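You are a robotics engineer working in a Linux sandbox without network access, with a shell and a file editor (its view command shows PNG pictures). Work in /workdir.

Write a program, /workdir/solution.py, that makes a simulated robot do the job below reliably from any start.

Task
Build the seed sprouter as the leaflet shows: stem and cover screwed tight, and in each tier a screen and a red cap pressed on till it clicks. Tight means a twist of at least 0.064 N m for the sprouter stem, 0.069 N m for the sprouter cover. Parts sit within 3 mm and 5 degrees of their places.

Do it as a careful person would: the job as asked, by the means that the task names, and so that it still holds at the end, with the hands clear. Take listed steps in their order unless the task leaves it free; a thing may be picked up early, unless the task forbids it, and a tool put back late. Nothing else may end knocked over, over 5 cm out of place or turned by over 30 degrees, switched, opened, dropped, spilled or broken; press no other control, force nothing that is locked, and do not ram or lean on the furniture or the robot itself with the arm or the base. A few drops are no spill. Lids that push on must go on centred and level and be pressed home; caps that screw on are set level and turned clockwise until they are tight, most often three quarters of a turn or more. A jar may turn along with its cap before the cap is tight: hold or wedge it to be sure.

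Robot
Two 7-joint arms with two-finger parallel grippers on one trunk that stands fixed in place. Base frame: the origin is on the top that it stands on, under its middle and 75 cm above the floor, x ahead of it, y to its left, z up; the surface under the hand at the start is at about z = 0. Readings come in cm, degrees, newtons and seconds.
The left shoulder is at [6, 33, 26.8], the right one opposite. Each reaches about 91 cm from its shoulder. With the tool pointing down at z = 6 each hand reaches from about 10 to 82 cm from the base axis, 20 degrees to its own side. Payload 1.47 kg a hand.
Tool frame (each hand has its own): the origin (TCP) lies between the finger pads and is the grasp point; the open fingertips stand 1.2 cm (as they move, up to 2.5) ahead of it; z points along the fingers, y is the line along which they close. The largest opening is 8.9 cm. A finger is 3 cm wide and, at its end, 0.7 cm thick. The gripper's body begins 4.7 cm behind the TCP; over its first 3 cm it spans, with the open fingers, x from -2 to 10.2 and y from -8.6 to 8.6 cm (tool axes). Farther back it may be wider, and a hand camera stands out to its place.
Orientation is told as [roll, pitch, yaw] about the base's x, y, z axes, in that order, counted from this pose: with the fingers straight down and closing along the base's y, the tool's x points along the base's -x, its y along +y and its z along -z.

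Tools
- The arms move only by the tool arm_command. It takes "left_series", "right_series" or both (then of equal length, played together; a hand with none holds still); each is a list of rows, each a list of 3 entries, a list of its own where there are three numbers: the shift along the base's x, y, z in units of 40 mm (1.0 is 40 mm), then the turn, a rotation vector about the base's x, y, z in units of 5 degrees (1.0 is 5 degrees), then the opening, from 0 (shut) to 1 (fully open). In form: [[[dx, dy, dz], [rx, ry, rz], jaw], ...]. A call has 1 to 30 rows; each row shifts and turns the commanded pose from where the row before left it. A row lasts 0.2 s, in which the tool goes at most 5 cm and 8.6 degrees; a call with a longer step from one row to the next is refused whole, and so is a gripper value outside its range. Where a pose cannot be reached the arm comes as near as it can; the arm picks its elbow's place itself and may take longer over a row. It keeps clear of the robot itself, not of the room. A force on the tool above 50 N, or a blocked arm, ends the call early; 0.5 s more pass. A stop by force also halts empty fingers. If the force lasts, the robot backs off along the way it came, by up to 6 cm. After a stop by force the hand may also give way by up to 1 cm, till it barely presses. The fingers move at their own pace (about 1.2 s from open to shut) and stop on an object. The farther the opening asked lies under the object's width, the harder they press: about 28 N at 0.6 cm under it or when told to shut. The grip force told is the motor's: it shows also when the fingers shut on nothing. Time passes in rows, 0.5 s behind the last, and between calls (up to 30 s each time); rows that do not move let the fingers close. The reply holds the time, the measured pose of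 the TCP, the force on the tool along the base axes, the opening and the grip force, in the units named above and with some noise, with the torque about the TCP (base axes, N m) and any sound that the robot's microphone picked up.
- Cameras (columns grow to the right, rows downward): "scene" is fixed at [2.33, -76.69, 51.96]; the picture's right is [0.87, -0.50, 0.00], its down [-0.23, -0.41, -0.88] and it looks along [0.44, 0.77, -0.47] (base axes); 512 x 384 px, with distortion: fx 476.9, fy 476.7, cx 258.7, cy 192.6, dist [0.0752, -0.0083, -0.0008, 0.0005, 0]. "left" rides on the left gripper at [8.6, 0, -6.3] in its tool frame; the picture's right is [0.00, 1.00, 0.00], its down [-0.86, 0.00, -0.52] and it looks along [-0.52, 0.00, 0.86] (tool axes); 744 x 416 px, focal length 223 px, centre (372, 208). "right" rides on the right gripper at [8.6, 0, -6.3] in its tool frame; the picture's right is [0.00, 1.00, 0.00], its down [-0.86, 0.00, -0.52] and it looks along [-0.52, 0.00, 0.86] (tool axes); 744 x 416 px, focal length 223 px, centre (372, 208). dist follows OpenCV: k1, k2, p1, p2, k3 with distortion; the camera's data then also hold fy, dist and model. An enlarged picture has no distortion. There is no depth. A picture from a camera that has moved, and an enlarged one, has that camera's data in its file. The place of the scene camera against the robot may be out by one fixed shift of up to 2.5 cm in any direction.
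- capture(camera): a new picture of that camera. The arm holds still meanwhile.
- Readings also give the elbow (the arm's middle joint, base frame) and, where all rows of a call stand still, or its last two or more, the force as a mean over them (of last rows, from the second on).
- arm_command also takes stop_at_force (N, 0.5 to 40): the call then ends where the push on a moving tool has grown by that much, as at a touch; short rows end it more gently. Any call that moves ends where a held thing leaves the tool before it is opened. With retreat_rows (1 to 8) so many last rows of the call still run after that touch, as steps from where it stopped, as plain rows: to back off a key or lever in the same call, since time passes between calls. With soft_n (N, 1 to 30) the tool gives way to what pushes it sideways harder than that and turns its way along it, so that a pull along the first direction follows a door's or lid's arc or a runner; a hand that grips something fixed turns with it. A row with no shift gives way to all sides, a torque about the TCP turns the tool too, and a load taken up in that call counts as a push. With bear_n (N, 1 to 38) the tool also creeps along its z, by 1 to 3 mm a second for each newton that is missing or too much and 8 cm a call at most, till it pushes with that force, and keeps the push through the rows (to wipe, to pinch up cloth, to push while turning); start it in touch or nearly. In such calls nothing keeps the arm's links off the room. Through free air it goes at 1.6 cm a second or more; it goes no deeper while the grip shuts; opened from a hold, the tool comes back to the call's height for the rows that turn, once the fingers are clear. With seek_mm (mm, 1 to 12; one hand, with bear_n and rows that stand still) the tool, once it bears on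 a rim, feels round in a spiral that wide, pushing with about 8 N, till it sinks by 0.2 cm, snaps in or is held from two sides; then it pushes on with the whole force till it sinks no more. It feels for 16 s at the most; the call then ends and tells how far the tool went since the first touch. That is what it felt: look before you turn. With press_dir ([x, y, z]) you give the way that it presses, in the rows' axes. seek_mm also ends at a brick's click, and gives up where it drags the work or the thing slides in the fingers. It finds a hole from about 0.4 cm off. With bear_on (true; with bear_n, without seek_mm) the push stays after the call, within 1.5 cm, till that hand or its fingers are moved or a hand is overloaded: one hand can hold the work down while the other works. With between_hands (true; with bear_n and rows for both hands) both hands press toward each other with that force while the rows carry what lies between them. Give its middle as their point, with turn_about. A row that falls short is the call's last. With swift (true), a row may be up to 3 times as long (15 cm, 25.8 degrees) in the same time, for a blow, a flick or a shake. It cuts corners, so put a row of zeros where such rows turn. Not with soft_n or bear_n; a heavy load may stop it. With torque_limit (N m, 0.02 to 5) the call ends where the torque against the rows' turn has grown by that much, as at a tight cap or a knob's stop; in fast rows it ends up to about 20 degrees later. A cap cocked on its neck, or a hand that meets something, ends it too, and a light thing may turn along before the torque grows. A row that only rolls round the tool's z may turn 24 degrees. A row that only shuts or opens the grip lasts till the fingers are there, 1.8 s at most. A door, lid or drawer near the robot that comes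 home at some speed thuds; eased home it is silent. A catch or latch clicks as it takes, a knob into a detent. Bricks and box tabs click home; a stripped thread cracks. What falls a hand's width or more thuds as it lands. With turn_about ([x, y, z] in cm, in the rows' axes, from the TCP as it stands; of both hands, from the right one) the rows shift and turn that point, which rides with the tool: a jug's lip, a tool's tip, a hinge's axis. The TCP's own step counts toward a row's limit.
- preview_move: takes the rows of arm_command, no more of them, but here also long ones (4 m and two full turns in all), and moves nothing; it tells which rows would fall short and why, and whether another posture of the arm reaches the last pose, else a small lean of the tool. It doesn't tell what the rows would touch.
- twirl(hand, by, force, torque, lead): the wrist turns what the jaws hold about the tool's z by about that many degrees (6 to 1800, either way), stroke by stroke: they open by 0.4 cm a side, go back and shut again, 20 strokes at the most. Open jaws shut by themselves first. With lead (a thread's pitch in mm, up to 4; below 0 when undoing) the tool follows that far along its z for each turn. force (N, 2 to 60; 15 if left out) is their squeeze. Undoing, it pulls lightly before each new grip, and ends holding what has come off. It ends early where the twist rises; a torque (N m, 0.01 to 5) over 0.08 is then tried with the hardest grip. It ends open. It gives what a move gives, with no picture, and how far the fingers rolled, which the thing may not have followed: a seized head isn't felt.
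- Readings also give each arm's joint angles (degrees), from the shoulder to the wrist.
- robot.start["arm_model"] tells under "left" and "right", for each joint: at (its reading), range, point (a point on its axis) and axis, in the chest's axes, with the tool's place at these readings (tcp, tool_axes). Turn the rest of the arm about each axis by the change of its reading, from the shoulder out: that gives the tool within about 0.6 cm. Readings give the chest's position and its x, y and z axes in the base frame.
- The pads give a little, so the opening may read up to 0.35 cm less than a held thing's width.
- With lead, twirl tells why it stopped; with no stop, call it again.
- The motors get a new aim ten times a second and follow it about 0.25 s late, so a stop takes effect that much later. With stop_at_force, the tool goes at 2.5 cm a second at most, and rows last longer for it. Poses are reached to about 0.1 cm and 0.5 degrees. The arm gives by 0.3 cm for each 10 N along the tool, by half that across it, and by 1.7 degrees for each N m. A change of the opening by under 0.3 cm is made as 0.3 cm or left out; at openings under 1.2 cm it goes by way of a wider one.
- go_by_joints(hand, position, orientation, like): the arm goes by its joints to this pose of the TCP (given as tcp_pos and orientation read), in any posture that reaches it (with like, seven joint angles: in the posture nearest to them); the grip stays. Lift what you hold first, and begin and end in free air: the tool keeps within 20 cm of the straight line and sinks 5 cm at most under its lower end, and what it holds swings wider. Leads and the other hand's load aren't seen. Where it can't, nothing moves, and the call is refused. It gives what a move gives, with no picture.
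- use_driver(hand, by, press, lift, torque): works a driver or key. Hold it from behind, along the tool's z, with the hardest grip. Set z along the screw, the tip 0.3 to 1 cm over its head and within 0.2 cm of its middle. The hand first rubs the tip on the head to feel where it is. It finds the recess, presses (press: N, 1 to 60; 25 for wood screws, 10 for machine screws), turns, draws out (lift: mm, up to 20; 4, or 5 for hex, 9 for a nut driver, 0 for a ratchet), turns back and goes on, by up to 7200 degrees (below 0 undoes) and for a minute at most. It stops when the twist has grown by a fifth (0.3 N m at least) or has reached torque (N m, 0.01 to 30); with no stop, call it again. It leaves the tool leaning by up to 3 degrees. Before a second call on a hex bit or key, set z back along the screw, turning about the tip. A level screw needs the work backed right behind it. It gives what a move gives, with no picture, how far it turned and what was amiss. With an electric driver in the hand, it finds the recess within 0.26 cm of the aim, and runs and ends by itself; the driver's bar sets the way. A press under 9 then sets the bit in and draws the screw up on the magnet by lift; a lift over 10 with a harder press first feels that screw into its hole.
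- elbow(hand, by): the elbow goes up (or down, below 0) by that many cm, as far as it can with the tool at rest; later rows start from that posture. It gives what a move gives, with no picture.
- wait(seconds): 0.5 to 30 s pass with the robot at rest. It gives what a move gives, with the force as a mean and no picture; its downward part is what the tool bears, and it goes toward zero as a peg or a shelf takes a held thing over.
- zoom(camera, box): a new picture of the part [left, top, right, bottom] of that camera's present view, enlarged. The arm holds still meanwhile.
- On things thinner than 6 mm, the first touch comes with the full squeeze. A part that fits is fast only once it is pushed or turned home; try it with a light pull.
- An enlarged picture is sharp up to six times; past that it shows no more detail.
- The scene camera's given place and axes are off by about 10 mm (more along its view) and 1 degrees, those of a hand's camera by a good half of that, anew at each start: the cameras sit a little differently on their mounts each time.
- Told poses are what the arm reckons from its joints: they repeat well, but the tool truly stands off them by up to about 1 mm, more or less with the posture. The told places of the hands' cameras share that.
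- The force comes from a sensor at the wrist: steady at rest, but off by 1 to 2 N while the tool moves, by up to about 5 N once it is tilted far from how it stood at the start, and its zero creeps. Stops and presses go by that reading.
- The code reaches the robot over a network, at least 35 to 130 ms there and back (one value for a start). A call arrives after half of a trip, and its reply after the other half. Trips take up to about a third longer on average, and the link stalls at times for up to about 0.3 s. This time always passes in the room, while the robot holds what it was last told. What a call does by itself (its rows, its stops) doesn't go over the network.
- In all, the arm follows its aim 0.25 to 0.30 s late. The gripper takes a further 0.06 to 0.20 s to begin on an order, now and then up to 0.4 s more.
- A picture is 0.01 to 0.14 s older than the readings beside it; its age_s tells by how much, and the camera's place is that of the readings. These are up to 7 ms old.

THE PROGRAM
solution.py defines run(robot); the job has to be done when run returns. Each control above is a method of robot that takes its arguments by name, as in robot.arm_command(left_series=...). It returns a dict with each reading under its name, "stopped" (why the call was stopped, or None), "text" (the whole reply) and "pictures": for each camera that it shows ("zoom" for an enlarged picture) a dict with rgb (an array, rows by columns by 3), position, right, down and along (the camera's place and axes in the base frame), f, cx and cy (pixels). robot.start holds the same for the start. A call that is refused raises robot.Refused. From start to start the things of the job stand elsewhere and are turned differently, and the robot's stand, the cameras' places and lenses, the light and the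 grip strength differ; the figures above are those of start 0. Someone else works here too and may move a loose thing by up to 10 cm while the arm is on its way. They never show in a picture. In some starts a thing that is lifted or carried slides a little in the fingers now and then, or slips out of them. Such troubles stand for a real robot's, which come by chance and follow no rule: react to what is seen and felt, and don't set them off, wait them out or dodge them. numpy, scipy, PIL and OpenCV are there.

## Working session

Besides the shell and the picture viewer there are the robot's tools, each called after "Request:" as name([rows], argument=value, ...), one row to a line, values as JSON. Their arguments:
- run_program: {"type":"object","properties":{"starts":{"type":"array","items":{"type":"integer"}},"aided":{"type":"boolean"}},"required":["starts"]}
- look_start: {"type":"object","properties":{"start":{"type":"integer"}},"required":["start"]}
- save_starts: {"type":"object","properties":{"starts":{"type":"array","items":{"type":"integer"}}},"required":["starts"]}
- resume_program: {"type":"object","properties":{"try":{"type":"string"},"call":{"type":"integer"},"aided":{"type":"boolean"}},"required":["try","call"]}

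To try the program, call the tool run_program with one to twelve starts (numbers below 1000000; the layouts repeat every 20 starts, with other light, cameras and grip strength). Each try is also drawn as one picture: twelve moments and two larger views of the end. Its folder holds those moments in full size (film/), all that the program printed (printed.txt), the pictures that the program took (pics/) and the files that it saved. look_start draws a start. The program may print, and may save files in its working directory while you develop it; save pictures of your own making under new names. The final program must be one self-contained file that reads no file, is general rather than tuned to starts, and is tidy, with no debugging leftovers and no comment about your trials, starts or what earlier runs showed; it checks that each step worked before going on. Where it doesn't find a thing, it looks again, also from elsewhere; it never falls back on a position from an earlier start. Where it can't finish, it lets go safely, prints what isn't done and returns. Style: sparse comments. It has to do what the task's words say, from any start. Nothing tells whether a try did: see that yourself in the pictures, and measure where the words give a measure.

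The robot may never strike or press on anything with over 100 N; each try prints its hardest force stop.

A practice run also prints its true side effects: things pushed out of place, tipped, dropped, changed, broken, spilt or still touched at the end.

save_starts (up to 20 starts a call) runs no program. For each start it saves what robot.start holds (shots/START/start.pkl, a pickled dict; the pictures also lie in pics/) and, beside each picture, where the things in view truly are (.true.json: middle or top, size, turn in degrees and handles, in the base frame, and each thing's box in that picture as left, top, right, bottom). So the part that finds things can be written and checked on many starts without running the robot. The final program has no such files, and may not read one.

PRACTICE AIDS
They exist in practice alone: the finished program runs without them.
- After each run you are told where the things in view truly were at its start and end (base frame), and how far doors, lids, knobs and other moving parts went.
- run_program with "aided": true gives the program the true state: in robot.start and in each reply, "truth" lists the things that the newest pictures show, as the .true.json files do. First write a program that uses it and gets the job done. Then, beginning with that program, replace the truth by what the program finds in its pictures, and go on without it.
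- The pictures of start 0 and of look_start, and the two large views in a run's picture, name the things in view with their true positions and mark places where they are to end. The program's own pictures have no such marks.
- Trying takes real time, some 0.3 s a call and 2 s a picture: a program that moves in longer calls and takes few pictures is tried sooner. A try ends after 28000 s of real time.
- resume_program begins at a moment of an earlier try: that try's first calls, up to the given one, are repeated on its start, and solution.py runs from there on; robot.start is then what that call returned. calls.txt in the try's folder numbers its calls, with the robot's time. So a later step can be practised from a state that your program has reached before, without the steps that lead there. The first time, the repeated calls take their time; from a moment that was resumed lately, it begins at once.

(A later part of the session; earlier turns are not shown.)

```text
tier left t 57.7 [24.63, 29.65, 17.24] [6.5, 17.2, -43.8] F [0.4, 0.1, 0.7] T [-0.05, 0.05, 0.02] w 8.89 0.0 q [-119.2, 52.7, 148.3, 160.2, -31.1, 87.9, -174.0] None
tier left t 67.9 [45.94, 31.28, 17.27] [6.8, 16.9, -103.4] F [-0.2, 0.5, 0.3] T [-0.08, -0.02, -0.03] w 8.89 0.0 q [-137.5, 16.6, 147.9, 143.5, -34.8, 48.3, 109.5] None
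0 right t 81.0 [30.04, -13.66, 18.26] [-0.1, -22.1, 90.2] F [0.0, 0.2, -0.2] T [-0.02, 0.0, 0.02] w 8.89 0.0 q [-20.1, -50.8, 41.2, 158.1, 56.6, 71.8, 77.0] None
1 right t 84.8 [31.96, 1.1, 19.42] [0.0, 25.1, 30.0] F [-0.1, -0.6, -0.4] T [0.06, 0.01, -0.03] w 8.89 0.1 q [-68.3, -47.3, 94.6, 101.2, 42.4, 103.5, 166.3] None
2 right t 88.2 [29.98, 9.03, 21.2] [0.2, 9.8, 89.9] F [-0.5, -0.1, 0.0] T [0.01, -0.08, 0.03] w 8.89 0.1 q [-51.0, -41.6, 94.4, 103.6, 34.6, 82.6, 124.6] None
3 right t 92.5 [22.35, 0.06, 19.61] [0.0, 25.0, 180.0] F [0.0, 0.5, -0.1] T [-0.06, 0.0, -0.02] w 8.89 0.1 q [12.5, -44.4, 60.0, 148.5, 19.5, 48.1, 55.2] None
4 right t 96.8 [29.99, 11.71, 19.79] [-0.1, -14.9, -90.1] F [-0.4, -0.3, 0.0] T [0.04, -0.06, 0.02] w 8.89 0.1 q [14.7, 35.7, 65.5, 93.3, -34.5, 88.1, -3.5] None
5 right t 99.2 [29.97, -1.46, 19.11] [-0.2, 30.2, -90.2] F [0.0, 0.5, -0.1] T [-0.06, 0.0, 0.01] w 8.89 0.1 q [-72.3, 51.1, 114.0, 153.7, -43.9, 35.4, -13.8] None
stem right t 105.3 [44.21, 0.05, 16.07] [0.1, 0.0, 168.4] F [-0.1, -0.1, -0.1] T [0.01, -0.02, 0.01] w 8.89 0.1 q [-89.4, -17.5, 126.5, 114.7, 16.9, 55.9, 40.4] None
cap right t 109.5 [20.53, -6.25, 17.23] [-0.2, 21.9, -98.8] F [0.1, 0.4, 0.1] T [-0.07, 0.02, 0.03] w 8.89 0.0 q [-91.0, 55.4, 141.0, 169.6, -35.3, 41.7, 0.5] None
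screen right t 113.0 [39.96, -15.14, 17.21] [-0.2, 22.1, -37.5] F [-0.2, 0.0, 0.1] T [0.0, -0.03, 0.0] w 8.89 0.2 q [-66.7, 60.2, 100.5, 127.6, -37.7, 77.5, -86.1] None
cap right t 121.2 [23.32, -14.19, 17.24] [0.0, 22.2, 109.7] F [-0.2, -0.1, 0.2] T [0.02, -0.02, 0.02] w 8.89 0.1 q [-92.2, 30.0, 155.6, 150.9, -27.2, 76.3, 149.6] None
screen right t 130.1 [22.42, -25.31, 17.21] [-6.4, 17.2, -52.4] F [-0.1, -0.3, -0.1] T [0.05, 0.0, -0.01] w 8.89 0.1 q [-108.8, 78.3, 127.5, 161.3, -32.7, 90.7, -72.1] None
cap right t 138.2 [29.91, -25.0, 17.24] [-6.7, 17.0, 108.6] F [0.0, -0.1, -0.1] T [0.01, 0.0, 0.01] w 8.89 0.1 q [-120.1, 50.6, 155.4, 163.9, -39.7, 70.5, 130.2] None
screen right t 144.8 [40.98, -30.38, 17.25] [-6.4, 17.1, -80.0] F [0.0, -0.2, -0.2] T [0.02, 0.0, 0.01] w 8.89 0.0 q [-89.2, 82.3, 109.2, 132.8, -53.6, 93.4, -52.9] None

start 9: the program ran to its end; ended at 140 s after 71 calls; force stops 0; side effects: none; picture: runs/010_start9/film.png
truly, at the start (base frame, cm): sprouter tier middle [46.9, 16.9, 2.4], turned 25.0 degrees; seed screen middle [45.5, -15.7, 2.0], turned -78.0 degrees; sprouter tier middle [53.4, 33.0, 2.4], turned -167.0 degrees; seed screen middle [47.5, -28.5, 2.0], turned -90.0 degrees; sprouter tier middle [23.8, 32.4, 2.2], turned 12.0 degrees; seed screen middle [32.9, -30.6, 2.0], turned 22.0 degrees; sprouter stem middle [49.5, 0.0, 6.0], turned -90.0 degrees; siphon cap middle [21.3, 3.9, 0.8], turned 81.0 degrees; siphon cap middle [19.7, -1.5, 0.8], turned -20.0 degrees; siphon cap middle [54.7, -3.5, 1.7], turned -170.0 degrees; sprouter cover middle [24.3, 15.0, 2.4], turned 108.0 degrees; sprouter base middle [35.0, 0.0, 3.0], turned -90.0 degrees; sprouter work board middle [40.0, 0.0, 1.1], turned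 -90.0 degrees; sprouter leaflet middle [68.8, -4.1, 13.3], turned -92.0 degrees
truly, at the end (base frame, cm): sprouter tier middle [46.9, 16.9, 2.4], turned 25.0 degrees; seed screen middle [45.5, -15.7, 2.0], turned -78.0 degrees; sprouter tier middle [53.4, 33.0, 2.4], turned -167.0 degrees; seed screen middle [47.5, -28.5, 2.0], turned -90.0 degrees; sprouter tier middle [23.8, 32.4, 2.2], turned 12.0 degrees; seed screen middle [32.9, -30.6, 2.0], turned 22.0 degrees; sprouter stem middle [49.5, 0.0, 6.0], turned -90.0 degrees; siphon cap middle [21.3, 3.9, 0.8], turned 81.0 degrees; siphon cap middle [19.7, -1.5, 0.8], turned -20.0 degrees; siphon cap middle [54.7, -3.5, 1.7], turned -170.0 degrees; sprouter cover middle [24.3, 15.0, 2.4], turned 108.0 degrees
2, 114.3, 148.1, -39.4, 85.9, -83.0] None
tier left t 56.9 [45.93, 16.07, 17.27] [0.2, 21.8, -133.1] F [-0.1, -0.3, 0.5] T [0.02, -0.01, -0.01] w 8.88 0.0 q [-96.5, 8.4, 129.6, 134.5, -36.1, 52.5, 102.8] None
tier left t 61.0 [24.16, 31.4, 17.26] [0.3, 21.9, -62.0] F [0.4, 0.5, 0.4] T [-0.1, 0.04, 0.02] w 8.88 0.0 q [-124.9, 50.1, 151.5, 160.2, -29.8, 88.9, 164.4] None
tier left t 69.1 [53.02, 34.08, 17.2] [-0.2, 22.0, 105.3] F [-0.2, -0.6, -0.2] T [0.07, -0.03, 0.0] w 8.88 0.0 q [-85.1, 86.4, 104.8, 121.2, -66.0, 82.9, -36.6] None
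0 right t 82.2 [35.0, -13.75, 18.26] [0.2, -21.9, 89.8] F [0.3, -0.3, -0.2] T [0.04, 0.04, 0.01] w 8.88 0.0 q [-29.3, -39.6, 46.9, 150.5, 55.2, 67.1, 74.5] None
1 right t 86.3 [36.96, 1.11, 19.36] [-0.1, 24.9, 29.8] F [0.1, 0.0, 0.2] T [0.01, -0.01, 0.0] w 8.88 0.2 q [-80.4, -47.9, 101.2, 92.5, 41.3, 104.1, 165.3] None
2 right t 90.0 [34.95, 9.08, 21.21] [0.1, 9.9, 90.0] F [0.4, 0.1, 0.1] T [-0.02, 0.06, -0.02] w 8.88 0.1 q [-63.1, -40.1, 102.1, 97.4, 31.9, 81.9, 122.9] None
3 right t 94.4 [27.37, 0.01, 19.58] [-0.2, 25.1, -180.0] F [0.5, 0.1, -0.1] T [-0.02, 0.06, -0.01] w 8.88 0.1 q [6.4, -37.0, 58.7, 147.3, 13.4, 41.9, 53.5] None
4 right t 98.9 [35.01, 11.74, 19.83] [0.0, -15.2, -90.1] F [0.2, -0.1, 0.1] T [0.01, 0.04, -0.01] w 8.88 0.1 q [15.7, 40.5, 63.5, 85.8, -38.7, 91.6, -7.4] None
5 right t 101.6 [35.0, -1.48, 19.13] [0.1, 29.9, -89.9] F [0.7, -0.1, -0.4] T [0.03, 0.09, 0.05] w 8.88 0.1 q [-67.3, 49.9, 107.0, 146.2, -42.6, 37.0, -20.0] None
stem right t 107.9 [49.2, -0.11, 16.07] [0.0, 0.2, -163.9] F [0.2, -0.1, 0.1] T [0.01, 0.04, 0.0] w 8.88 0.1 q [-94.5, -28.3, 124.0, 105.0, 26.6, 60.8, 3.3] None
cap right t 113.8 [20.83, -1.88, 17.11] [0.0, 22.2, -16.5] F [0.5, 0.0, 0.1] T [-0.01, 0.07, 0.01] w 8.88 0.1 q [-79.4, 21.0, 133.9, 142.9, 7.4, 58.6, -110.5] None
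cap right t 117.0 [55.46, -4.41, 17.11] [-0.1, 21.8, -47.4] F [0.3, -0.2, 0.1] T [0.03, 0.03, -0.01] w 8.88 0.0 q [-119.0, -40.3, 125.4, 86.6, 50.2, 85.8, -134.4] None
screen right t 125.8 [45.19, -14.59, 17.21] [-0.1, 21.8, 95.6] F [0.3, 0.1, 0.4] T [0.0, 0.04, -0.02] w 8.88 0.0 q [-72.4, -79.1, 77.2, 117.5, 53.6, 89.1, 71.5] None
screen right t 131.0 [46.35, -29.21, 17.11] [-0.1, 22.0, -150.3] F [0.5, 0.3, -0.1] T [-0.04, 0.07, 0.0] w 8.88 0.1 q [-65.0, -42.5, 62.6, 148.0, 66.7, 54.7, -75.5] None
screen right t 136.6 [32.97, -29.42, 17.18] [-0.1, 21.8, 81.8] F [0.3, 0.2, 0.1] T [-0.04, 0.04, -0.02] w 8.88 0.0 q [-50.6, -68.0, 64.4, 150.8, 36.1, 77.0, 77.8] None

start 11: the program ran to its end; ended at 130 s after 70 calls; force stops 0; side effects: none; picture: runs/010_start11/film.png
truly, at the start (base frame, cm): sprouter tier middle [47.5, 15.5, 2.4], turned -90.0 degrees; seed screen middle [49.1, -8.0, 2.0], turned 10.0 degrees; sprouter tier middle [42.9, 31.1, 2.4], turned 37.0 degrees; seed screen middle [49.8, -27.6, 2.0], turned -82.0 degrees; sprouter tier middle [24.8, 30.7, 2.4], turned -98.0 degrees; seed screen middle [28.9, -27.9, 2.0], turned 106.0 degrees; sprouter stem middle [49.5, 0.0, 6.0], turned -90.0 degrees; siphon cap middle [23.0, -3.4, 0.8], turned -132.0 degrees; siphon cap middle [26.4, -12.1, 1.7], turned 92.0 degrees; siphon cap middle [37.5, -15.1, 1.7], turned 120.0 degrees; sprouter cover middle [33.3, 14.4, 2.5], turned -169.0 degrees; sprouter base middle [35.0, 0.0, 3.0], turned -90.0 degrees; sprouter work board middle [40.0, 0.0, 1.1], turned -90.0 degrees; sprouter leaflet middle [69.7, -4.3, 13.3], turned -93.0 degrees
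truly, at the end (base frame, cm): sprouter tier middle [47.5, 15.5, 2.4], turned -90.0 degrees; seed screen middle [49.1, -8.0, 2.0], turned 10.0 degrees; sprouter tier middle [42.9, 31.1, 2.4], turned 37.0 degrees; seed screen middle [49.8, -27.6, 2.0], turned -82.0 degrees; sprouter tier middle [24.8, 30.7, 2.4], turned -98.0 degrees; seed screen middle [28.9, -27.9, 2.0], turned 106.0 degrees; sprouter stem middle [49.5, 0.0, 6.0], turned -90.0 degrees; siphon cap middle [23.0, -3.4, 0.8], turned -132.0 degrees; siphon cap middle [26.4, -12.1, 1.7], turned 92.0 degrees; siphon cap middle [37.5, -15.1, 1.7], turned 120.0 degrees; sprouter cover middle [33.3, 14.4, 2.5], turned -169.0 degrees
100.7, 117.1, 10.6, 64.8, 104.4] None
tier left t 56.1 [41.75, 31.01, 17.19] [0.2, 22.0, -170.9] F [0.2, 0.0, 0.0] T [0.01, 0.03, 0.0] w 8.88 0.0 q [-13.7, -33.5, 21.7, 163.3, 13.2, 27.4, 5.4] None
tier left t 62.0 [25.65, 31.72, 17.22] [-0.2, 22.1, 52.5] F [-0.2, 0.0, 0.4] T [0.02, -0.05, 0.01] w 8.88 0.1 q [17.7, -45.6, -28.6, 160.1, -2.7, 75.8, -127.1] None
0 right t 74.9 [34.99, -13.72, 18.28] [0.0, -21.8, 90.0] F [0.1, 0.4, -0.1] T [-0.04, 0.01, 0.01] w 8.88 0.0 q [-29.8, -40.1, 47.3, 150.4, 55.6, 67.5, 74.2] None
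1 right t 78.8 [37.0, 1.12, 19.42] [0.0, 25.0, 30.3] F [-0.1, -0.3, -0.5] T [0.02, -0.01, 0.0] w 8.88 0.1 q [-80.6, -47.7, 101.5, 92.3, 41.1, 104.1, 165.1] None
2 right t 82.3 [35.02, 9.07, 21.23] [-0.1, 9.9, 90.0] F [0.1, -0.1, -0.2] T [0.01, 0.01, 0.0] w 8.88 0.0 q [-62.9, -40.1, 102.0, 97.6, 31.9, 81.7, 122.9] None
3 right t 86.5 [27.34, 0.05, 19.59] [0.0, 25.1, 179.8] F [-0.2, 0.3, -0.3] T [-0.05, -0.04, -0.02] w 8.88 0.1 q [6.1, -36.9, 59.1, 147.0, 13.3, 42.3, 53.9] None
4 right t 90.8 [34.99, 11.75, 19.85] [0.0, -14.9, -90.1] F [0.2, -0.3, -0.5] T [0.03, 0.01, 0.01] w 8.88 0.0 q [15.1, 40.6, 64.1, 86.1, -38.9, 91.4, -7.3] None
5 right t 93.3 [35.01, -1.44, 19.09] [0.1, 30.0, -89.9] F [0.2, 0.0, -0.1] T [0.01, 0.04, 0.0] w 8.88 0.1 q [-67.3, 49.7, 106.9, 146.3, -42.5, 36.6, -20.1] None
stem right t 99.5 [49.25, 0.17, 16.05] [-0.1, 0.1, 147.5] F [0.4, -0.1, -0.7] T [0.03, 0.04, 0.0] w 8.88 0.0 q [-93.8, -29.4, 122.9, 104.3, 27.9, 61.6, 51.3] None
cap right t 105.7 [24.04, -4.06, 17.27] [-0.2, 21.9, -39.2] F [0.5, 0.1, -0.2] T [0.0, 0.07, 0.02] w 8.88 0.1 q [-82.1, 31.2, 129.7, 148.7, -2.0, 52.2, -87.7] None
screen right t 108.4 [49.47, -9.15, 17.33] [-0.1, 22.0, -79.0] F [-0.6, 0.2, 0.0] T [-0.02, -0.09, -0.04] w 8.88 0.1 q [-46.0, 16.5, 70.3, 122.4, 8.2, 47.6, -83.5] None
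cap right t 111.0 [27.35, -13.03, 17.3] [-0.1, 22.0, -49.7] F [0.1, 0.3, -0.8] T [-0.01, 0.04, 0.0] w 8.88 0.0 q [-102.9, 42.3, 132.8, 155.3, -9.0, 57.5, -86.8] None
cap right t 113.5 [37.74, -16.3, 17.29] [-0.1, 22.0, -83.2] F [-0.6, -0.2, -0.1] T [0.04, -0.08, -0.05] w 8.88 0.1 q [-109.9, 32.8, 127.8, 150.2, -5.8, 45.7, -71.6] None
screen right t 121.6 [50.12, -26.52, 17.32] [0.1, 22.2, 80.2] F [-0.1, -0.3, -0.4] T [0.01, -0.02, 0.02] w 8.88 0.1 q [-127.2, -8.0, 143.5, 118.9, -16.6, 65.6, 124.3] None
screen right t 124.1 [29.24, -26.85, 17.3] [-0.1, 22.3, 78.4] F [0.2, -0.5, -0.7] T [0.03, 0.03, 0.0] w 8.88 0.0 q [-126.6, 33.5, 158.6, 153.6, -26.9, 77.3, 149.1] None

start 12: the program ran to its end; ended at 126 s after 68 calls; force stops 0; side effects: none; picture: runs/010_start12/film.png
truly, at the start (base frame, cm): sprouter tier middle [45.2, 17.4, 2.4], turned 86.0 degrees; seed screen middle [47.5, -15.0, 2.0], turned -90.0 degrees; sprouter tier middle [55.9, 32.5, 2.3], turned 77.0 degrees; seed screen middle [47.5, -28.5, 2.0], turned -90.0 degrees; sprouter tier middle [28.9, 33.1, 2.4], turned -23.0 degrees; seed screen middle [26.7, -16.2, 2.0], turned -83.0 degrees; sprouter stem middle [49.5, 0.0, 6.0], turned -90.0 degrees; siphon cap middle [25.4, -26.1, 1.7], turned 152.0 degrees; siphon cap middle [22.2, -1.2, 0.8], turned 103.0 degrees; siphon cap middle [38.7, -15.2, 1.7], turned 99.0 degrees; sprouter cover middle [22.7, 14.6, 2.2], turned 166.0 degrees; sprouter base middle [35.0, 0.0, 3.0], turned -90.0 degrees; sprouter work board middle [40.0, 0.0, 1.1], turned -90.0 degrees; sprouter leaflet middle [70.7, -4.2, 13.3], turned -93.0 degrees; orange t-shirt middle [73.6, 29.3, 3.2], its own corners (two of the hem, then the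 upper outer ends) [[75.0, 21.1, 0.2], [73.2, 27.9, 0.2], [83.9, 33.9, 0.1], [66.1, 23.6, 0.1]], the middle of its top edge [76.1, 37.0, 0.6], 19% lying open
truly, at the end (base frame, cm): sprouter tier middle [45.2, 17.4, 2.4], turned 86.0 degrees; seed screen middle [47.5, -15.0, 2.0], turned -90.0 degrees; sprouter tier middle [55.9, 32.5, 2.3], turned 77.0 degrees; seed screen middle [47.5, -28.5, 2.0], turned -90.0 degrees; sprouter tier middle [28.9, 33.1, 2.4], turned -23.0 degrees; seed screen middle [26.7, -16.2, 2.0], turned -83.0 degrees; sprouter stem middle [49.5, 0.0, 6.0], turned -90.0 degrees; siphon cap middle [25.4, -26.1, 1.7], turned 152.0 degrees; siphon cap middle [22.2, -1.2, 0.8], turned 103.0 degrees; siphon cap middle [38.7, -15.2, 1.7], turned 99.0 degrees; sprouter cover middle [22.7, 14.6, 2.2], turned 166.0 degrees
58.7, 68.5, -28.1] None
tier left t 53.9 [54.62, 32.35, 17.24] [-0.2, 22.0, -171.8] F [0.0, -0.3, 0.2] T [0.04, 0.01, 0.02] w 8.89 0.2 q [-89.2, 47.3, 99.4, 133.7, -71.9, 54.4, 58.5] None
tier left t 58.8 [28.87, 34.36, 17.23] [0.2, 22.1, 85.7] F [0.1, 0.1, 0.0] T [-0.01, 0.01, -0.02] w 8.89 0.1 q [-124.9, 96.2, 117.5, 156.8, -47.4, 94.9, -57.0] None
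0 right t 72.1 [35.02, -13.7, 18.24] [0.2, -22.0, 89.7] F [-0.7, 0.1, 0.0] T [-0.01, -0.1, -0.01] w 8.89 0.0 q [-29.6, -39.7, 47.1, 150.4, 55.5, 67.2, 74.5] None
1 right t 76.0 [36.98, 1.13, 19.41] [0.1, 25.2, 30.1] F [-0.5, -0.4, -0.3] T [0.05, -0.06, 0.01] w 8.89 0.1 q [-80.9, -47.6, 101.9, 92.1, 41.0, 104.2, 165.3] None
2 right t 79.6 [34.99, 9.04, 21.22] [0.2, 10.2, 90.0] F [-0.2, -0.1, 0.0] T [0.03, -0.04, 0.01] w 8.89 0.1 q [-63.5, -39.9, 102.6, 97.2, 31.4, 82.1, 123.3] None
3 right t 83.9 [27.33, 0.05, 19.61] [0.1, 24.9, -179.9] F [0.7, 0.0, 0.6] T [0.01, 0.13, 0.0] w 8.89 0.0 q [6.0, -37.1, 59.1, 146.9, 13.6, 42.5, 53.3] None
4 right t 88.2 [34.98, 11.71, 19.83] [0.2, -15.1, -90.0] F [0.0, -0.2, -0.1] T [0.02, 0.0, 0.01] w 8.89 0.0 q [15.5, 40.1, 63.4, 86.3, -38.6, 91.2, -7.6] None
5 right t 90.7 [34.98, -1.44, 19.11] [0.1, 30.1, -89.8] F [-0.9, 0.1, -0.4] T [0.01, -0.11, -0.05] w 8.89 0.0 q [-67.5, 49.5, 107.0, 146.4, -42.2, 36.4, -20.4] None
stem right t 98.7 [49.56, -0.31, 15.99] [0.1, -0.2, -68.7] F [-0.3, -0.2, -0.1] T [0.01, -0.04, 0.01] w 8.89 0.1 q [-99.7, -26.0, 130.1, 104.8, 22.6, 59.7, -89.7] None
cap right t 102.0 [21.46, -2.24, 17.24] [0.2, 22.2, -125.3] F [0.0, 0.2, 0.0] T [-0.02, -0.01, -0.01] w 8.89 0.1 q [-95.1, 37.8, 156.5, 164.6, -33.9, 32.6, 34.5] None
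screen right t 104.9 [47.4, -16.26, 17.16] [-0.1, 21.9, -95.3] F [-0.6, -0.1, -0.1] T [0.02, -0.09, -0.03] w 8.89 0.2 q [-78.5, 44.7, 98.3, 134.5, -33.7, 47.7, -43.8] None
cap right t 108.8 [37.51, -15.49, 17.16] [0.2, 21.8, -169.6] F [0.4, -0.1, 0.5] T [0.0, 0.07, 0.01] w 8.89 0.0 q [-119.5, 33.8, 149.5, 159.7, -43.3, 36.8, 53.4] None
screen right t 111.9 [25.8, -15.39, 17.23] [0.0, 22.0, 139.8] F [0.6, -0.3, 0.6] T [0.07, 0.11, -0.01] w 8.89 0.1 q [-93.4, 40.9, 154.4, 158.6, -39.6, 72.1, 124.7] None
cap right t 115.2 [25.49, -24.98, 17.24] [-0.1, 22.0, 85.6] F [0.3, -0.5, 0.0] T [0.06, 0.04, -0.01] w 8.89 0.1 q [-109.9, 43.2, 152.4, 157.6, -30.6, 83.7, 155.9] None
screen right t 120.6 [46.29, -28.94, 17.19] [-0.3, 21.9, -156.7] F [0.3, 0.1, 0.4] T [-0.03, 0.05, 0.01] w 8.89 0.1 q [-100.2, 69.3, 109.3, 148.1, -73.5, 62.6, 29.5] None

start 13: the program ran to its end; ended at 129 s after 68 calls; force stops 0; side effects: none; picture: runs/010_start13/film.png
truly, at the start (base frame, cm): sprouter tier middle [47.5, 15.5, 2.4], turned -90.0 degrees; seed screen middle [47.5, -15.0, 2.0], turned -90.0 degrees; sprouter tier middle [50.4, 33.1, 2.4], turned 71.0 degrees; seed screen middle [44.6, -30.1, 2.0], turned 28.0 degrees; sprouter tier middle [27.4, 31.0, 2.4], turned -146.0 degrees; seed screen middle [21.4, -15.2, 1.6], turned 88.0 degrees; sprouter stem middle [49.5, 0.0, 6.0], turned -90.0 degrees; siphon cap middle [20.0, -30.1, 0.8], turned -8.0 degrees; siphon cap middle [21.3, -5.1, 0.8], turned 106.0 degrees; siphon cap middle [53.1, -7.5, 1.7], turned 100.0 degrees; sprouter cover middle [32.5, 15.5, 2.5], turned -90.0 degrees; sprouter base middle [35.0, 0.0, 3.0], turned -90.0 degrees; sprouter work board middle [40.0, 0.0, 1.1], turned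 -90.0 degrees; sprouter leaflet middle [67.5, -4.0, 13.3], turned -90.0 degrees
truly, at the end (base frame, cm): sprouter tier middle [47.5, 15.5, 2.4], turned -90.0 degrees; seed screen middle [47.5, -15.0, 2.0], turned -90.0 degrees; sprouter tier middle [50.4, 33.1, 2.4], turned 71.0 degrees; seed screen middle [44.6, -30.1, 2.0], turned 28.0 degrees; sprouter tier middle [27.4, 31.0, 2.4], turned -146.0 degrees; seed screen middle [21.4, -15.2, 1.6], turned 88.0 degrees; sprouter stem middle [49.5, 0.0, 6.0], turned -90.0 degrees; siphon cap middle [20.0, -30.1, 0.8], turned -8.0 degrees; siphon cap middle [21.3, -5.1, 0.8], turned 106.0 degrees; siphon cap middle [53.1, -7.5, 1.7], turned 100.0 degrees; sprouter cover middle [32.5, 15.5, 2.5], turned -90.0 degrees
 70.3, 122.8] None
tier left t 53.5 [27.85, 32.21, 17.25] [-0.1, 22.0, 69.3] F [-0.5, -0.2, -0.5] T [-0.01, -0.06, 0.02] w 8.89 0.1 q [-115.3, 99.4, 117.9, 155.2, -47.3, 101.0, -63.5] None
tier left t 58.5 [49.32, 33.3, 17.24] [0.2, 21.9, 173.6] F [-0.1, 0.0, 0.3] T [-0.01, -0.01, -0.02] w 8.89 0.1 q [-101.0, 62.8, 107.1, 143.6, -75.2, 60.6, 42.4] None
0 right t 71.6 [34.98, -13.73, 18.3] [0.1, -22.0, 90.1] F [0.6, 0.3, -0.4] T [-0.02, 0.08, 0.04] w 8.89 0.0 q [-30.0, -40.2, 47.3, 150.4, 55.7, 67.7, 73.8] None
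1 right t 75.7 [36.98, 1.09, 19.42] [-0.1, 25.0, 29.9] F [-0.3, 0.9, -0.7] T [-0.14, -0.02, 0.06] w 8.89 0.0 q [-80.5, -47.9, 101.3, 92.4, 41.2, 104.2, 165.2] None
2 right t 79.3 [35.03, 9.06, 21.22] [0.1, 10.1, 89.9] F [-0.7, 0.6, -0.5] T [-0.1, -0.1, 0.01] w 8.89 0.1 q [-63.3, -40.5, 102.1, 97.1, 32.1, 82.3, 122.9] None
3 right t 83.7 [27.4, 0.05, 19.59] [0.1, 25.0, -179.9] F [0.2, 0.1, -0.8] T [-0.02, -0.03, -0.01] w 8.89 0.0 q [6.0, -36.9, 59.0, 146.9, 13.3, 42.3, 53.4] None
4 right t 88.1 [35.01, 11.74, 19.83] [0.3, -15.1, -90.0] F [-0.6, 0.6, -0.3] T [-0.1, -0.1, 0.02] w 8.89 0.2 q [15.3, 40.5, 64.0, 86.2, -39.1, 91.4, -7.2] None
5 right t 90.8 [35.04, -1.5, 19.13] [-0.2, 30.2, -90.2] F [0.6, 0.2, -0.7] T [0.02, 0.08, 0.05] w 8.89 0.0 q [-67.5, 49.9, 106.8, 146.4, -42.4, 36.6, -20.2] None
stem right t 99.5 [49.64, -0.24, 15.93] [-0.2, 0.1, -49.2] F [-0.1, 0.1, -0.1] T [-0.01, -0.03, 0.0] w 8.89 0.0 q [-100.3, -26.3, 130.4, 104.2, 23.0, 60.3, -109.5] None
cap right t 102.5 [21.6, -6.29, 17.16] [0.0, 22.0, -69.7] F [0.4, 0.1, -0.7] T [0.04, 0.06, 0.02] w 8.89 0.0 q [-100.2, 43.7, 146.8, 164.2, -5.4, 42.3, -54.7] None
cap right t 105.5 [52.87, -8.71, 17.19] [-0.2, 21.9, -99.5] F [0.2, 0.1, -0.5] T [0.02, 0.02, 0.01] w 8.89 0.0 q [-96.5, -19.2, 113.0, 119.0, 48.5, 52.9, -91.5] None
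screen right t 107.5 [47.5, -16.25, 17.19] [0.2, 22.1, -85.8] F [0.7, 0.2, -0.9] T [0.03, 0.1, 0.04] w 8.89 0.0 q [-89.7, 10.2, 104.6, 132.6, 16.3, 46.8, -90.2] None
screen right t 110.7 [22.32, -15.95, 17.14] [-0.1, 22.0, -35.4] F [0.1, 0.3, -0.8] T [-0.01, 0.05, 0.01] w 8.89 0.1 q [-108.3, 50.6, 138.1, 160.5, -10.3, 66.9, -96.8] None
screen right t 116.5 [43.39, -30.47, 17.17] [-0.1, 22.3, -164.0] F [0.3, 0.3, -0.5] T [-0.04, -0.01, -0.02] w 8.89 0.1 q [-147.1, 32.0, 145.1, 160.0, -24.9, 27.4, 3.1] None
cap right t 121.5 [20.04, -28.88, 17.18] [0.0, 22.0, 90.0] F [-0.7, 0.9, -0.1] T [-0.12, -0.1, 0.04] w 8.89 0.0 q [-120.7, 61.7, 166.0, 168.2, -24.9, 91.7, 148.0] None

start 16: the program ran to its end; ended at 133 s after 69 calls; force stops 0; side effects: none; picture: runs/010_start16/film.png
truly, at the start (base frame, cm): sprouter tier middle [44.3, 17.9, 2.4], turned 88.0 degrees; seed screen middle [47.5, -15.0, 2.0], turned -90.0 degrees; sprouter tier middle [55.3, 34.4, 2.4], turned -63.0 degrees; seed screen middle [50.9, -26.8, 2.0], turned 82.0 degrees; sprouter tier middle [28.9, 32.5, 2.4], turned 8.0 degrees; seed screen middle [16.8, -23.2, 1.1], turned -179.0 degrees; sprouter stem middle [49.5, 0.0, 6.0], turned -90.0 degrees; siphon cap middle [21.6, -12.1, 0.8], turned -65.0 degrees; siphon cap middle [31.0, -24.9, 1.7], turned 176.0 degrees; siphon cap middle [46.3, -1.4, 1.7], turned 133.0 degrees; sprouter cover middle [29.5, 14.1, 2.5], turned -90.0 degrees; sprouter base middle [35.0, 0.0, 3.0], turned -90.0 degrees; sprouter work board middle [40.0, 0.0, 1.1], turned -90.0 degrees; sprouter leaflet middle [67.5, -4.0, 13.3], turned -90.0 degrees
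truly, at the end (base frame, cm): sprouter tier middle [44.3, 17.9, 2.4], turned 88.0 degrees; seed screen middle [47.5, -15.0, 2.0], turned -90.0 degrees; sprouter tier middle [55.3, 34.4, 2.4], turned -63.0 degrees; seed screen middle [50.9, -26.8, 2.0], turned 82.0 degrees; sprouter tier middle [28.9, 32.5, 2.4], turned 8.0 degrees; seed screen middle [16.8, -23.2, 1.1], turned -179.0 degrees; sprouter stem middle [49.5, 0.0, 6.0], turned -90.0 degrees; siphon cap middle [21.6, -12.1, 0.8], turned -65.0 degrees; siphon cap middle [31.0, -24.9, 1.7], turned 176.0 degrees; siphon cap middle [46.3, -1.4, 1.7], turned 133.0 degrees; sprouter cover middle [29.5, 14.1, 2.5], turned -90.0 degrees
46.1, 50.5, 94.5] None
tier left t 55.8 [29.74, 31.57, 17.29] [-0.1, 22.1, -53.8] F [0.3, -0.1, -0.3] T [0.03, 0.05, 0.01] w 8.87 0.0 q [-127.4, 34.3, 146.6, 150.9, -27.9, 81.5, 163.3] None
tier left t 64.9 [56.01, 35.45, 17.34] [0.1, 22.1, 66.7] F [-0.4, 0.2, 0.3] T [-0.02, -0.06, 0.03] w 8.87 0.0 q [-70.9, 78.3, 99.6, 99.0, -54.8, 94.4, -81.0] None
0 right t 77.2 [34.99, -13.72, 18.23] [0.2, -21.9, 89.8] F [0.0, 0.1, -0.1] T [-0.02, 0.0, 0.01] w 8.87 0.0 q [-29.4, -39.7, 46.9, 150.5, 55.4, 67.2, 74.5] None
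1 right t 81.2 [36.94, 1.14, 19.43] [0.0, 25.1, 29.8] F [0.2, -0.2, -0.1] T [0.01, 0.03, -0.01] w 8.87 0.0 q [-80.6, -48.1, 101.3, 92.2, 41.5, 104.4, 165.3] None
2 right t 84.8 [35.01, 9.07, 21.22] [-0.1, 10.1, 89.9] F [0.3, -0.1, -0.2] T [0.01, 0.04, 0.0] w 8.87 0.0 q [-62.9, -40.6, 101.8, 97.4, 32.1, 82.1, 122.9] None
3 right t 89.2 [27.34, 0.04, 19.55] [0.1, 25.0, 180.0] F [0.1, 0.1, -0.3] T [-0.01, -0.01, -0.01] w 8.87 0.0 q [6.1, -36.9, 59.0, 147.0, 13.3, 42.3, 53.7] None
4 right t 93.5 [34.96, 11.7, 19.82] [0.1, -15.3, -90.2] F [0.3, 0.0, -0.1] T [0.0, 0.03, -0.01] w 8.87 0.1 q [15.5, 40.5, 63.8, 86.0, -38.9, 91.7, -7.1] None
5 right t 96.1 [35.02, -1.47, 19.04] [-0.2, 30.0, -90.2] F [-0.2, 0.2, -0.2] T [-0.02, -0.04, -0.01] w 8.87 0.0 q [-67.4, 49.7, 106.8, 146.3, -42.3, 36.6, -20.2] None
stem right t 102.9 [49.36, -0.25, 16.04] [-0.1, 0.0, -121.6] F [0.3, 0.1, -0.1] T [-0.02, 0.03, 0.0] w 8.87 0.0 q [-96.2, -27.8, 125.6, 104.7, 25.8, 61.0, -38.8] None
cap right t 107.0 [47.25, -2.04, 17.34] [-0.2, 21.8, -36.3] F [0.1, 0.1, -0.1] T [-0.02, 0.01, 0.02] w 8.87 0.2 q [-119.4, -22.7, 142.7, 101.5, 33.5, 75.1, -132.7] None
cap right t 109.9 [22.1, -13.15, 17.31] [0.1, 21.8, -61.6] F [0.2, 0.2, -0.3] T [-0.03, 0.03, 0.03] w 8.87 0.1 q [-122.7, 50.3, 156.0, 167.0, 3.7, 55.8, -79.7] None
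screen right t 114.3 [46.38, -15.65, 17.35] [0.2, 22.0, -144.4] F [-0.1, 0.3, -0.3] T [-0.03, -0.03, 0.0] w 8.87 0.0 q [-129.9, 15.2, 151.0, 148.8, -4.8, 23.2, -10.9] None
screen right t 118.9 [16.04, -22.3, 17.36] [0.0, 22.0, 126.0] F [0.2, 0.1, -0.2] T [-0.02, 0.02, -0.01] w 8.87 0.1 q [-96.1, 62.9, 172.6, 169.4, -21.8, 89.7, 138.7] None
cap right t 121.0 [30.14, -24.02, 17.34] [0.3, 22.0, 128.8] F [0.1, 0.1, -0.2] T [-0.03, 0.0, 0.0] w 8.87 0.1 q [-98.2, 54.2, 142.2, 160.6, -50.7, 82.4, 125.1] None
screen right t 127.2 [50.79, -28.03, 17.34] [0.0, 22.0, -87.2] F [-0.1, 0.1, -0.3] T [-0.01, -0.03, 0.0] w 8.87 0.0 q [-77.4, 88.4, 106.5, 121.1, -63.8, 88.0, -46.2] None

start 17: the program ran to its end; ended at 133 s after 70 calls; force stops 0; side effects: none; picture: runs/010_start17/film.png
truly, at the start (base frame, cm): sprouter tier middle [49.2, 15.4, 2.4], turned -168.0 degrees; seed screen middle [49.8, -9.9, 2.0], turned 94.0 degrees; sprouter tier middle [54.3, 32.9, 2.4], turned 177.0 degrees; seed screen middle [48.1, -31.5, 2.0], turned 134.0 degrees; sprouter tier middle [34.3, 32.1, 2.4], turned 163.0 degrees; seed screen middle [21.2, -2.8, 1.6], turned -76.0 degrees; sprouter stem middle [49.5, 0.0, 6.0], turned -90.0 degrees; siphon cap middle [32.3, -22.5, 1.7], turned 129.0 degrees; siphon cap middle [21.5, -22.2, 0.8], turned 142.0 degrees; siphon cap middle [41.4, -10.6, 1.7], turned 130.0 degrees; sprouter cover middle [20.6, 16.4, 2.1], turned -173.0 degrees; sprouter work board middle [40.0, 0.0, 1.1], turned -90.0 degrees; sprouter base middle [35.0, 0.0, 3.0], turned -90.0 degrees; sprouter leaflet middle [67.5, -4.0, 13.3], turned -90.0 degrees
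truly, at the end (base frame, cm): sprouter tier middle [49.2, 15.4, 2.4], turned -168.0 degrees; seed screen middle [49.8, -9.9, 2.0], turned 94.0 degrees; sprouter tier middle [54.3, 32.9, 2.4], turned 177.0 degrees; seed screen middle [48.1, -31.5, 2.0], turned 134.0 degrees; sprouter tier middle [34.3, 32.1, 2.4], turned 163.0 degrees; seed screen middle [21.2, -2.8, 1.6], turned -76.0 degrees; sprouter stem middle [49.5, 0.0, 6.0], turned -90.0 degrees; siphon cap middle [32.3, -22.5, 1.7], turned 129.0 degrees; siphon cap middle [21.5, -22.2, 0.8], turned 142.0 degrees; siphon cap middle [41.4, -10.6, 1.7], turned 130.0 degrees; sprouter cover middle [20.6, 16.4, 2.1], turned -173.0 degrees
-34.3, 79.9, 139.1] None
tier left t 49.7 [34.8, 31.07, 17.3] [0.0, 22.2, -66.9] F [1.1, 0.2, -1.5] T [0.04, 0.18, 0.07] w 8.88 0.0 q [-108.2, 32.6, 130.1, 144.3, -37.6, 81.5, 157.5] None
tier left t 55.2 [53.03, 33.15, 17.27] [-0.2, 22.0, 168.8] F [-0.4, 0.3, 1.3] T [-0.03, 0.02, -0.02] w 8.88 0.0 q [-94.0, 61.0, 102.1, 136.5, -74.6, 58.7, 36.2] None
0 right t 68.3 [35.06, -13.74, 18.23] [-0.1, -22.0, 89.9] F [0.8, -0.3, -0.4] T [0.06, 0.11, 0.04] w 8.88 0.1 q [-29.9, -40.1, 47.3, 150.6, 55.9, 67.3, 74.0] None
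1 right t 72.3 [36.97, 1.12, 19.42] [0.0, 24.9, 30.2] F [-0.4, 0.2, -0.1] T [-0.03, -0.07, 0.03] w 8.88 0.0 q [-80.4, -47.8, 101.3, 92.5, 41.2, 104.0, 165.0] None
2 right t 75.8 [34.98, 9.06, 21.24] [0.1, 10.0, 90.0] F [-0.2, -0.1, 0.4] T [0.04, -0.02, -0.01] w 8.88 0.1 q [-63.1, -40.2, 102.1, 97.4, 31.8, 82.0, 123.0] None
3 right t 80.1 [27.36, 0.01, 19.55] [0.0, 24.9, 179.9] F [0.4, -0.7, 0.8] T [0.11, 0.12, 0.04] w 8.88 0.0 q [6.1, -36.8, 58.9, 147.0, 13.2, 42.3, 53.7] None
4 right t 84.5 [35.03, 11.69, 19.79] [-0.1, -14.9, -90.2] F [-0.2, -0.2, 0.5] T [0.07, -0.04, 0.0] w 8.88 0.1 q [15.1, 40.4, 63.8, 86.2, -38.6, 91.2, -7.4] None
5 right t 87.0 [35.04, -1.46, 19.15] [-0.3, 29.9, -90.3] F [0.9, -0.5, -0.5] T [0.11, 0.13, 0.06] w 8.88 0.0 q [-67.3, 49.8, 106.9, 146.1, -42.3, 37.0, -20.1] None
stem right t 93.1 [49.31, -0.19, 16.07] [-0.1, 0.0, -147.0] F [0.1, 0.0, 0.0] T [0.02, 0.01, 0.0] w 8.88 0.1 q [-96.1, -27.6, 125.8, 104.8, 25.6, 60.8, -13.2] None
screen right t 96.4 [21.09, -4.03, 17.2] [0.0, 22.0, -96.4] F [0.8, -0.3, -0.1] T [0.06, 0.11, 0.04] w 8.88 0.1 q [-91.7, 45.9, 144.3, 166.8, -27.1, 35.2, -6.4] None
screen right t 102.9 [49.41, -8.67, 17.25] [-0.1, 22.0, 103.4] F [-0.6, -0.1, 0.8] T [0.07, -0.07, 0.02] w 8.88 0.1 q [-109.2, -18.0, 143.4, 108.4, -10.8, 65.5, 116.7] None
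cap right t 104.8 [41.02, -9.35, 17.25] [0.2, 21.9, 101.3] F [-0.6, -0.1, 0.9] T [0.07, -0.06, 0.03] w 8.88 0.1 q [-98.3, -4.4, 140.8, 122.4, -17.2, 67.0, 129.5] None
cap right t 113.4 [33.08, -23.27, 17.25] [-0.1, 22.0, -42.8] F [0.4, 0.1, -0.4] T [0.0, 0.08, 0.01] w 8.88 0.1 q [-95.0, 63.0, 112.5, 144.9, -34.3, 78.8, -89.0] None
cap right t 121.7 [20.76, -21.09, 17.27] [-0.2, 21.9, 124.1] F [-0.4, -0.2, 0.8] T [0.08, -0.04, 0.03] w 8.88 0.0 q [-91.3, 56.6, 157.0, 165.1, -34.7, 87.1, 141.2] None
screen right t 127.2 [47.7, -32.48, 17.21] [-0.3, 22.1, -111.4] F [0.7, -0.5, -0.2] T [0.08, 0.11, 0.05] w 8.88 0.0 q [-89.6, 99.1, 110.9, 133.3, -72.8, 91.3, -23.2] None
```

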